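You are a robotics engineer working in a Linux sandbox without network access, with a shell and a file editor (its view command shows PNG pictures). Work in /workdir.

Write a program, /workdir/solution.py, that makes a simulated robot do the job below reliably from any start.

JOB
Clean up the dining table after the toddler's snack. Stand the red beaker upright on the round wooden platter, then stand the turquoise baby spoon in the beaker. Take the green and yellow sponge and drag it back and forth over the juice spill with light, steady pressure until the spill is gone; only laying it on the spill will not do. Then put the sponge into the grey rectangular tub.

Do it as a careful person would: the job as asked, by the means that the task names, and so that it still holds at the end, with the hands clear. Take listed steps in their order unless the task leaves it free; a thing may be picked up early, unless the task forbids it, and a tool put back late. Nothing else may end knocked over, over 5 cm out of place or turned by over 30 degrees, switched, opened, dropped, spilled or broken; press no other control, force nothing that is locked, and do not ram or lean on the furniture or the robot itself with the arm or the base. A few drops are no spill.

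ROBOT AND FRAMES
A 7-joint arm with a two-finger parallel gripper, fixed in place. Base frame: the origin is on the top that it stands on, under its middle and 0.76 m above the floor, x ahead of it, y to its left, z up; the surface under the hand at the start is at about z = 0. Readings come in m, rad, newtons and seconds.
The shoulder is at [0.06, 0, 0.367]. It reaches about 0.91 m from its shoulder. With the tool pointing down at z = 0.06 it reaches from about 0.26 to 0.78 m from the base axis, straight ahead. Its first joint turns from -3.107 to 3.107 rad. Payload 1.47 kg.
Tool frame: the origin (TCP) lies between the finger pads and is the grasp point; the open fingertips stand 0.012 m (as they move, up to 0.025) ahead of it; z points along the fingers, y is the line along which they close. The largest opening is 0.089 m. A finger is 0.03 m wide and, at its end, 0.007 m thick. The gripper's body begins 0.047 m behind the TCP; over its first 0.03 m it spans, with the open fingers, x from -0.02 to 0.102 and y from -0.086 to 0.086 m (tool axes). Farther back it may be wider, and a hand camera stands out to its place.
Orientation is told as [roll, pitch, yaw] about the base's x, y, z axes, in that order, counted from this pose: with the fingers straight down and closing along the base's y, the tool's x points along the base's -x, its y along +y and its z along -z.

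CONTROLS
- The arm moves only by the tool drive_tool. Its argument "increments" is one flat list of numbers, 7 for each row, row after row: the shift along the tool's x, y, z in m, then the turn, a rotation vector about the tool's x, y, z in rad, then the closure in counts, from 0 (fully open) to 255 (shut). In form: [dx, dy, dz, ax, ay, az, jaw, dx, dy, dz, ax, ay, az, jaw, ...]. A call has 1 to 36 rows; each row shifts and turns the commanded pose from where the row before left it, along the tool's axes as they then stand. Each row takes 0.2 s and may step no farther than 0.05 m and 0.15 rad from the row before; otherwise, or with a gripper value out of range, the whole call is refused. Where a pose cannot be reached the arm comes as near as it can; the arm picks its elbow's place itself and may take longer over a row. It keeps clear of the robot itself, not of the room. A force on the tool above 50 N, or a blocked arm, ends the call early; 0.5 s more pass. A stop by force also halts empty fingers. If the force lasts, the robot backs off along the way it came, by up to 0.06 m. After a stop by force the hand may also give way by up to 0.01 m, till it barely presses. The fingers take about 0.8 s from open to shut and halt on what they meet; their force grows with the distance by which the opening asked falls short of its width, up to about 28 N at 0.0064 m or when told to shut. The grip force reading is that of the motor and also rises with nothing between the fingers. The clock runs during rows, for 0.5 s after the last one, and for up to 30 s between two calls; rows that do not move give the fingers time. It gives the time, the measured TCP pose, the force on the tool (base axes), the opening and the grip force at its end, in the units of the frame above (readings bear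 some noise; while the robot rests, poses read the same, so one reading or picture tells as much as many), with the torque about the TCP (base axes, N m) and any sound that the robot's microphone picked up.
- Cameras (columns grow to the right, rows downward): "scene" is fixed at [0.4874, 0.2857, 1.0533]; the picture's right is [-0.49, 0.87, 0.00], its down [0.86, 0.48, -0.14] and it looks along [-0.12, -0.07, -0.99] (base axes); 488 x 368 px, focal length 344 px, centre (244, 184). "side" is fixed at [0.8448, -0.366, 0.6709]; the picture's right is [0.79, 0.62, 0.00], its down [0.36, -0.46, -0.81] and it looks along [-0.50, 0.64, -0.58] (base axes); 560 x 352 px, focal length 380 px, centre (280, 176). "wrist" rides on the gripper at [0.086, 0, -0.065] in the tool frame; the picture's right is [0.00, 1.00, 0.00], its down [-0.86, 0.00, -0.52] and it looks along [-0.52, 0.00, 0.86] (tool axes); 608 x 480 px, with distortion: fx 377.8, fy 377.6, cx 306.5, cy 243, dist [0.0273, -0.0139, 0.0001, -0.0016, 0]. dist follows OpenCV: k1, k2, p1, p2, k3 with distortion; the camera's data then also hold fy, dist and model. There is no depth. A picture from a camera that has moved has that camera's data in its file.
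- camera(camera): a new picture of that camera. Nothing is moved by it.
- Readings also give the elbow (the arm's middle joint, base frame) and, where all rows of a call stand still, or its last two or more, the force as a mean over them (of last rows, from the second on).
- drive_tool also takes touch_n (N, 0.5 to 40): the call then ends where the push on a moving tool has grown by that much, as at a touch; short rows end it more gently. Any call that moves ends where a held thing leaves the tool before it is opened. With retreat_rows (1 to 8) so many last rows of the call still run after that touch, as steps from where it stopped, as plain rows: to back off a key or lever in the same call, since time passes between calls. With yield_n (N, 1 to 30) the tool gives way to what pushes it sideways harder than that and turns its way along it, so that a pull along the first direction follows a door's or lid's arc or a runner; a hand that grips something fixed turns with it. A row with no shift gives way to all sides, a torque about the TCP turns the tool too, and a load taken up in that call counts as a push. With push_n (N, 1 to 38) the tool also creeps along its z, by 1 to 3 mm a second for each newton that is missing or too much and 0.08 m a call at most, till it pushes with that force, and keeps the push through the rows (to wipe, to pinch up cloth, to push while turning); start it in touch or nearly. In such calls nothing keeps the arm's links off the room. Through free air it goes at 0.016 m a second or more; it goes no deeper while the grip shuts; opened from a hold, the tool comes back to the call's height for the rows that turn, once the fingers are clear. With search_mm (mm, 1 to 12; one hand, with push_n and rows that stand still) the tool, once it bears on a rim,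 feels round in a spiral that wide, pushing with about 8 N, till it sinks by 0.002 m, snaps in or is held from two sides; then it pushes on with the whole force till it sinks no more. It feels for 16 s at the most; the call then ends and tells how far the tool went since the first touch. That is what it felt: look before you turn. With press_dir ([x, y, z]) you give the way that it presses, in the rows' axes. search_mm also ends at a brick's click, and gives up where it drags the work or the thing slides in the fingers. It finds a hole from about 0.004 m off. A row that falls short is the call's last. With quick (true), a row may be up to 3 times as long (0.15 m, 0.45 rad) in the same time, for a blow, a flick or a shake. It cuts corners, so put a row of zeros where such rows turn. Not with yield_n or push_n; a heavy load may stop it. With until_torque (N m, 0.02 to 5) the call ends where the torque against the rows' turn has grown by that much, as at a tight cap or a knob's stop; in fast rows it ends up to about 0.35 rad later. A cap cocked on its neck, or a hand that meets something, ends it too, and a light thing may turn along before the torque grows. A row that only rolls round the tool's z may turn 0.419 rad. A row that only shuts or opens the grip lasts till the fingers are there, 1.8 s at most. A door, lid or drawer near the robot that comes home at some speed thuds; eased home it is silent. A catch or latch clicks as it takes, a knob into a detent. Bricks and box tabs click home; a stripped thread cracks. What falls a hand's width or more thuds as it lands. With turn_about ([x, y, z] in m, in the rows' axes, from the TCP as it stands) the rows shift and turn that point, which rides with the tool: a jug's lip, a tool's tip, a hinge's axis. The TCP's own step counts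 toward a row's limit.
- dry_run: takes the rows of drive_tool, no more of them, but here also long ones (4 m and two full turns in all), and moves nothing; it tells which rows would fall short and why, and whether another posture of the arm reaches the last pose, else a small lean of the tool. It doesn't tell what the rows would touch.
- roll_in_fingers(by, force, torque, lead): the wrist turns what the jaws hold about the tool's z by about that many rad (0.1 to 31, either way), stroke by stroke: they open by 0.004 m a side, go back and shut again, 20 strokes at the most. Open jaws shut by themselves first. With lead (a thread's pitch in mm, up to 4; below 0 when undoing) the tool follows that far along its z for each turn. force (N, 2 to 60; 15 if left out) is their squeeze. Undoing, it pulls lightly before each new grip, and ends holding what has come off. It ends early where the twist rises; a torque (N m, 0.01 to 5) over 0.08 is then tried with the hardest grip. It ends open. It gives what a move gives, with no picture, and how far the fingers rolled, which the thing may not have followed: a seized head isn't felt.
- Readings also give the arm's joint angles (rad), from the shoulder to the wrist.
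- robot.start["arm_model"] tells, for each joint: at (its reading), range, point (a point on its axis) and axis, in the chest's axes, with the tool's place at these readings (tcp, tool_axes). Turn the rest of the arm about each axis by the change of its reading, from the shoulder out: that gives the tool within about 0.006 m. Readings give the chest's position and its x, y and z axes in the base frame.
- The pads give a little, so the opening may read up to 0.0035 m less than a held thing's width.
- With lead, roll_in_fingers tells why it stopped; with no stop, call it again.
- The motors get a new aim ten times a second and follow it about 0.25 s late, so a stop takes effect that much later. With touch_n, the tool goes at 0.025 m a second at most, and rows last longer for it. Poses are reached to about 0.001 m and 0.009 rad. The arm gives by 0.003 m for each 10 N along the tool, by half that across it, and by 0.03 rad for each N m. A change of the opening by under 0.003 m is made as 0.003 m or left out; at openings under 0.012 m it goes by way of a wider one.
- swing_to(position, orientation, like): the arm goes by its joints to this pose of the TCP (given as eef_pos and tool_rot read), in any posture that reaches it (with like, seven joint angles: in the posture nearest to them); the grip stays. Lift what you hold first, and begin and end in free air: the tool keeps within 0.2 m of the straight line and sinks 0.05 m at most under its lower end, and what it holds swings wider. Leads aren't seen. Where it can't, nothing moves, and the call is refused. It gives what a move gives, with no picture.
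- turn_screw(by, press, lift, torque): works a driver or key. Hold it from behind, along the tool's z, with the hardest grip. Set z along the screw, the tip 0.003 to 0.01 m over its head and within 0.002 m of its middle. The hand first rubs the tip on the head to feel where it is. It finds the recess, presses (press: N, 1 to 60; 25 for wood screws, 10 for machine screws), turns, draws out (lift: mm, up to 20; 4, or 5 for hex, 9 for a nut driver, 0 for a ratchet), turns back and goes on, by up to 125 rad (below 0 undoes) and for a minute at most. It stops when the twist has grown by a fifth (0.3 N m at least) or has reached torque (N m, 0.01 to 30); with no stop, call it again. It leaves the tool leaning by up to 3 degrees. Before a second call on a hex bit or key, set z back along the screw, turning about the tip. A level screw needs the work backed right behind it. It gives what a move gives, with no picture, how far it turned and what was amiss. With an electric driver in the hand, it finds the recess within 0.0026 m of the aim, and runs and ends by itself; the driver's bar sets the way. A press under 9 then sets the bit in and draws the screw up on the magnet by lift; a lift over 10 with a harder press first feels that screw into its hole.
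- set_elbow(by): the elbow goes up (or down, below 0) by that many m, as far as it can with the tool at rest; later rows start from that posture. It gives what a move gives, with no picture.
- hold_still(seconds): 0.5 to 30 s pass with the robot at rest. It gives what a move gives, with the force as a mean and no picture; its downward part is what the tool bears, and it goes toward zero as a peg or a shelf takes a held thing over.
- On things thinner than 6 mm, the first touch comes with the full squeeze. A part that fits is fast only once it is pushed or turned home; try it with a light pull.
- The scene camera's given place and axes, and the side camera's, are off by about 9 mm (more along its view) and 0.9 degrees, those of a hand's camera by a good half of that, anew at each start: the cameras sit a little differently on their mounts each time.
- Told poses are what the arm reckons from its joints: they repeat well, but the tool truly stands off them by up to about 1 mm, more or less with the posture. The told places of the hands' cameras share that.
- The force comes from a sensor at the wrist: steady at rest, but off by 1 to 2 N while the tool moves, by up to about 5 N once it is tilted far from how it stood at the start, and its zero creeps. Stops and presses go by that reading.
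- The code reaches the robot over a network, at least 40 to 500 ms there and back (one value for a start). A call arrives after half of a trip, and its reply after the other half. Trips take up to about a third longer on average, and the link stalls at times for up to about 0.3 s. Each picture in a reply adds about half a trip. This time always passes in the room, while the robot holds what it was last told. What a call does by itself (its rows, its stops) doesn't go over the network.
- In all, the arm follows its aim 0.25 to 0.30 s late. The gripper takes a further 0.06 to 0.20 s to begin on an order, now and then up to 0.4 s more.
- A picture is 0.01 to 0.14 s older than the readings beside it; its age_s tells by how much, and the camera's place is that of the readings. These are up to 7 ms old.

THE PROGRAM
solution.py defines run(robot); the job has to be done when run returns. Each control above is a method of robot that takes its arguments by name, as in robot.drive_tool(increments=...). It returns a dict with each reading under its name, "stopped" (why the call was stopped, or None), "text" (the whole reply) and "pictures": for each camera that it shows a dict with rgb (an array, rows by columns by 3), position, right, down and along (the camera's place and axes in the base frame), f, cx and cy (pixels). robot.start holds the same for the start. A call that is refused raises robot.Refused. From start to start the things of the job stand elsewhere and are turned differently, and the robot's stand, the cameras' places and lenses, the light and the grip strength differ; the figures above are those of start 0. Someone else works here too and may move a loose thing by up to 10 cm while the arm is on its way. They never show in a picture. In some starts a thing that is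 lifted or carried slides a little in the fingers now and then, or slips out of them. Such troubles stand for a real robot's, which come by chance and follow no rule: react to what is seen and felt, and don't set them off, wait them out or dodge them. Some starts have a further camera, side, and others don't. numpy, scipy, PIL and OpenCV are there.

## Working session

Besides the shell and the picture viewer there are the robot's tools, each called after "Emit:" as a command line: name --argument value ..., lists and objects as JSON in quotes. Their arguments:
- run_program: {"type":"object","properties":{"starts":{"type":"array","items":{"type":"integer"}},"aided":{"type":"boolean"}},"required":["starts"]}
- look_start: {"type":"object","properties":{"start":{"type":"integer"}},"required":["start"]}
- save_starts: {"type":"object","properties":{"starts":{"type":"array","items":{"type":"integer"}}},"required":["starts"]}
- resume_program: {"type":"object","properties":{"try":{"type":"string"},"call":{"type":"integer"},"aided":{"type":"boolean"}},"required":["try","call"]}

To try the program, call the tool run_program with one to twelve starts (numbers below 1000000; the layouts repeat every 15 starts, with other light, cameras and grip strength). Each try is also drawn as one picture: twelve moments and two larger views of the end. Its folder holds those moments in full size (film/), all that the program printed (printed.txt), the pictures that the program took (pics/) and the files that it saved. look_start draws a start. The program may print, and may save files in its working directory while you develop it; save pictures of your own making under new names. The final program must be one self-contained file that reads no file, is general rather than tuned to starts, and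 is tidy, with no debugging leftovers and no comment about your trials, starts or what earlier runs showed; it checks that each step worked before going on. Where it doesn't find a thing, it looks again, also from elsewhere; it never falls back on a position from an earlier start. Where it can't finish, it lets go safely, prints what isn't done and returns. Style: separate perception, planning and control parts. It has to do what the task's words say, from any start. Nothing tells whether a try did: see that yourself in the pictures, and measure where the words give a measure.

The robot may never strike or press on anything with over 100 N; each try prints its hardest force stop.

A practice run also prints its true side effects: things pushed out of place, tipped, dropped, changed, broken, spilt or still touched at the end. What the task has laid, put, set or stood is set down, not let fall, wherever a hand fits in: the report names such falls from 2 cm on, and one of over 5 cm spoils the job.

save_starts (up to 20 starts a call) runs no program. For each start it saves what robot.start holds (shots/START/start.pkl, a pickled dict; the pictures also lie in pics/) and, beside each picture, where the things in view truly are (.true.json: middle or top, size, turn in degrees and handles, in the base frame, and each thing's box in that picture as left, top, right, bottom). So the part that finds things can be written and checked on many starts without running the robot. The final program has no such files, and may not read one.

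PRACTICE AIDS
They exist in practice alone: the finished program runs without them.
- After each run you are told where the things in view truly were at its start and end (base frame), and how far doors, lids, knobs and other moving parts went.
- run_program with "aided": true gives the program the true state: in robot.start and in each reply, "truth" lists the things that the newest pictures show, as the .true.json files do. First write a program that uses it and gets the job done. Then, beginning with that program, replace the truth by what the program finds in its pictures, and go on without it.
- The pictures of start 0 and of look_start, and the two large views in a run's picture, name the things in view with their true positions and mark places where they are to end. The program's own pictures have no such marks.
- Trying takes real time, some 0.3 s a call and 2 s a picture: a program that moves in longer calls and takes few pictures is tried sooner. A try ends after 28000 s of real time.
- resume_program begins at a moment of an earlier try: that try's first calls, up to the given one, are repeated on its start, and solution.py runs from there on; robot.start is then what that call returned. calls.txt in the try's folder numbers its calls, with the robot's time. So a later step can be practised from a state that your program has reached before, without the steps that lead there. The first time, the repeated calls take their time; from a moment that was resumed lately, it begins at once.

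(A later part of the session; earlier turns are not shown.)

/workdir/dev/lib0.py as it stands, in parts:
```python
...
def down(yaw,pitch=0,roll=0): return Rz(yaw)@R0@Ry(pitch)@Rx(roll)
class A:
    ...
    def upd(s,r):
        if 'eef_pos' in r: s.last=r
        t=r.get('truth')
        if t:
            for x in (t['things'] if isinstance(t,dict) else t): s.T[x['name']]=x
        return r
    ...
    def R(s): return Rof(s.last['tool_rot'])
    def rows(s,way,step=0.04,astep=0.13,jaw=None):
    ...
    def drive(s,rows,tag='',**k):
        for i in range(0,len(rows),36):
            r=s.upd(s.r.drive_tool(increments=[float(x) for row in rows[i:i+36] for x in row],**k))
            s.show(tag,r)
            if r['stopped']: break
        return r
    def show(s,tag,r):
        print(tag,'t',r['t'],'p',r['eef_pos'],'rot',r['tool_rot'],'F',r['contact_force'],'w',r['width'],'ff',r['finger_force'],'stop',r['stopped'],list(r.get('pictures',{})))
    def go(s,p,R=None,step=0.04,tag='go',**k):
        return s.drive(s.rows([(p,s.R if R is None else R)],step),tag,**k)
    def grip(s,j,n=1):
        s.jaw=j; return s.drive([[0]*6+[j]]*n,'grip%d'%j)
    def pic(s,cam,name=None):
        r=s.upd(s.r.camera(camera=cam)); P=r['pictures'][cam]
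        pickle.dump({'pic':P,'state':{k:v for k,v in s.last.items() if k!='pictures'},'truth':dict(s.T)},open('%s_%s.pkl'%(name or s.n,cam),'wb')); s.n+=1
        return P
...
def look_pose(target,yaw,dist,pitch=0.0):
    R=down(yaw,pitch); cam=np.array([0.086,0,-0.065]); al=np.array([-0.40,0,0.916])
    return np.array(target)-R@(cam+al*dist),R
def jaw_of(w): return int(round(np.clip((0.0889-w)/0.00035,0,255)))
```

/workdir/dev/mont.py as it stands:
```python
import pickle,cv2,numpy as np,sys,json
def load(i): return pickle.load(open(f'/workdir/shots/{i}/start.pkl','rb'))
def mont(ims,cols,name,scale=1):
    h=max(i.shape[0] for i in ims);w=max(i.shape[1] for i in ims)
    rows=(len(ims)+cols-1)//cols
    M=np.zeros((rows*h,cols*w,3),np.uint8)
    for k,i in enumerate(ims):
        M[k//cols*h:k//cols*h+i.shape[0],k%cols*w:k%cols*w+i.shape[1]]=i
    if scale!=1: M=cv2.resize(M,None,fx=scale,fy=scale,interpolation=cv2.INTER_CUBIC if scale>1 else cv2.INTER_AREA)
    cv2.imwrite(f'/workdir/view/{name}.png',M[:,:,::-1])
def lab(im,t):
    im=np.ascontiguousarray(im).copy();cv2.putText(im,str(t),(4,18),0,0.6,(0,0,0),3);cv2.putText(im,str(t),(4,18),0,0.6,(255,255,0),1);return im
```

Emit:
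run_program --starts '[0]' --aided true

```text
start 0: the program ran to its end; ended at 160 s after 110 calls; force stops 0; side effects: caddy was pushed out of place; caddy is still touched; picture: runs/003_start0/film.png
truly, at the start (base frame, m): red beaker middle [0.234, 0.365, 0.043], turned 134.0 degrees; wooden platter middle [0.51, 0.075, 0.01], turned 134.0 degrees; baby spoon middle [0.35, 0.461, 0.003], turned 134.0 degrees; sponge middle [0.192, 0.194, 0.016]; sink caddy middle [0.535, 0.513, 0.045], turned 134.0 degrees
truly, at the end (base frame, m): red beaker middle [0.51, 0.075, 0.048], turned 88.0 degrees; wooden platter middle [0.51, 0.075, 0.01], turned 134.0 degrees; baby spoon middle [0.513, 0.059, 0.073], turned 98.0 degrees; sponge middle [0.192, 0.194, 0.016]; sink caddy middle [0.536, 0.514, 0.217], turned 134.0 degrees; kitchen roll middle [0.649, 0.677, 0.12], turned 134.0 degrees; kitchen roll holder middle [0.649, 0.677, 0.139], turned 159.0 degrees; bunch of bananas middle [0.843, 0.456, 0.24], turned 130.0 degrees; wire fruit stand middle [0.823, 0.421, 0.216], turned -174.0 degrees; used kitchen roll middle [0.859, 0.483, 0.249], turned -30.0 degrees; avocado middle [0.834, 0.431, 0.049], turned -119.0 degrees
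]
touch t 105.6 p [0.4404, 0.3666, 0.0254] rot [0.004, 0.0, -0.801] F [0.4, -0.1, 0.1] w 0.05 ff 0.1 stop None []
wipe t 110.3 p [0.4413, 0.3659, 0.0228] rot [0.0, -0.002, -0.801] F [2.0, -1.5, 3.4] w 0.05 ff 0.8 stop None []
bow: [0.238, 0.1561, 0.547]
joints allow a turn about the tool's z of: [5.411, -2.094]
chest position: [-0.0001, -0.0002, 0.3669]
chest axes: [[1.0, 0.0, 0.0001], [0.0, 1.0, 0.0], [-0.0001, 0.0, 1.0]]
hold t 111.5 p [0.441, 0.366, 0.0228] rot [0.0, -0.002, -0.801] F [1.8, -1.4, 3.6] w 0.05 ff 0.3 stop None []
go t 113.9 p [0.4396, 0.3674, 0.1484] rot [0.004, 0.0, -0.801] F [1.1, -0.2, 0.0] w 0.05 ff 0.2 stop None []
go t 116.2 p [0.4394, 0.3686, 0.0451] rot [0.002, 0.0, -0.801] F [0.1, -0.1, -0.3] w 0.05 ff 0.1 stop None []
touch t 118.5 p [0.441, 0.3682, 0.0251] rot [0.004, 0.0, -0.801] F [0.7, -0.5, -0.4] w 0.05 ff 0.1 stop None []
wipe t 122.9 p [0.4409, 0.366, 0.0228] rot [0.0, -0.002, -0.808] F [1.8, -1.6, 3.1] w 0.05 ff 0.4 stop None []
7]
elbow: [0.2409, 0.1539, 0.5471]
joints allow a turn about the tool's z of: [5.411, -2.094]
chest position: [-0.0001, -0.0002, 0.3669]
chest axes: [[1.0, 0.0, 0.0], [0.0, 1.0, 0.0], [0.0, 0.0, 1.0]]
hold t 124.3 p [0.4409, 0.366, 0.0228] rot [0.0, 0.0, -0.808] F [1.2, -2.2, 3.6] w 0.05 ff 0.9 stop None []
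go t 127.3 p [0.4402, 0.3686, 0.1476] rot [0.004, 0.001, -0.799] F [-0.1, -0.1, -0.1] w 0.05 ff 0.1 stop None []
go t 130.0 p [0.4395, 0.367, 0.0463] rot [0.004, 0.001, -0.799] F [0.6, -0.1, -0.2] w 0.05 ff 0.0 stop None []
touch t 132.6 p [0.44, 0.368, 0.0246] rot [0.002, 0.001, -0.799] F [0.2, 0.0, 0.3] w 0.05 ff 0.1 stop None []
go t 134.3 p [0.4403, 0.3667, 0.1806] rot [0.0, 0.002, -0.808] F [0.4, -0.6, 0.0] w 0.05 ff 0.0 stop None []
go t 136.3 p [0.5249, 0.5237, 0.2542] rot [-0.002, 0.0, -0.799] F [0.4, 0.0, 0.5] w 0.05 ff 0.1 stop None []
go t 140.2 p [0.5348, 0.5136, 0.1696] rot [0.0, 0.0, -2.372] F [0.6, 0.0, 0.0] w 0.05 ff 0.1 stop None []
go t 141.8 p [0.5367, 0.5142, 0.1387] rot [0.0, 0.005, -2.379] F [0.8, -0.1, 1.7] w 0.05 ff 0.5 stop None []
touch t 147.5 p [0.5339, 0.511, 0.0269] rot [0.0, 0.0, -2.379] F [0.3, -0.3, -0.3] w 0.05 ff 0.1 stop None []
hold t 148.8 p [0.5342, 0.5112, 0.0271] rot [0.0, 0.0, -2.379] F [0.5, 0.1, -0.1] w 0.05 ff 0.1 stop None []
grip63 t 155.8 p [0.5342, 0.5112, 0.0272] rot [0.0, 0.0, -2.379] F [0.8, -0.2, -0.1] w 0.0595 ff 0.1 stop None []
go t 158.9 p [0.5342, 0.512, 0.1986] rot [0.0, -0.002, -2.379] F [0.4, -0.1, -1.6] w 0.0595 ff 0.1 stop None []
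```

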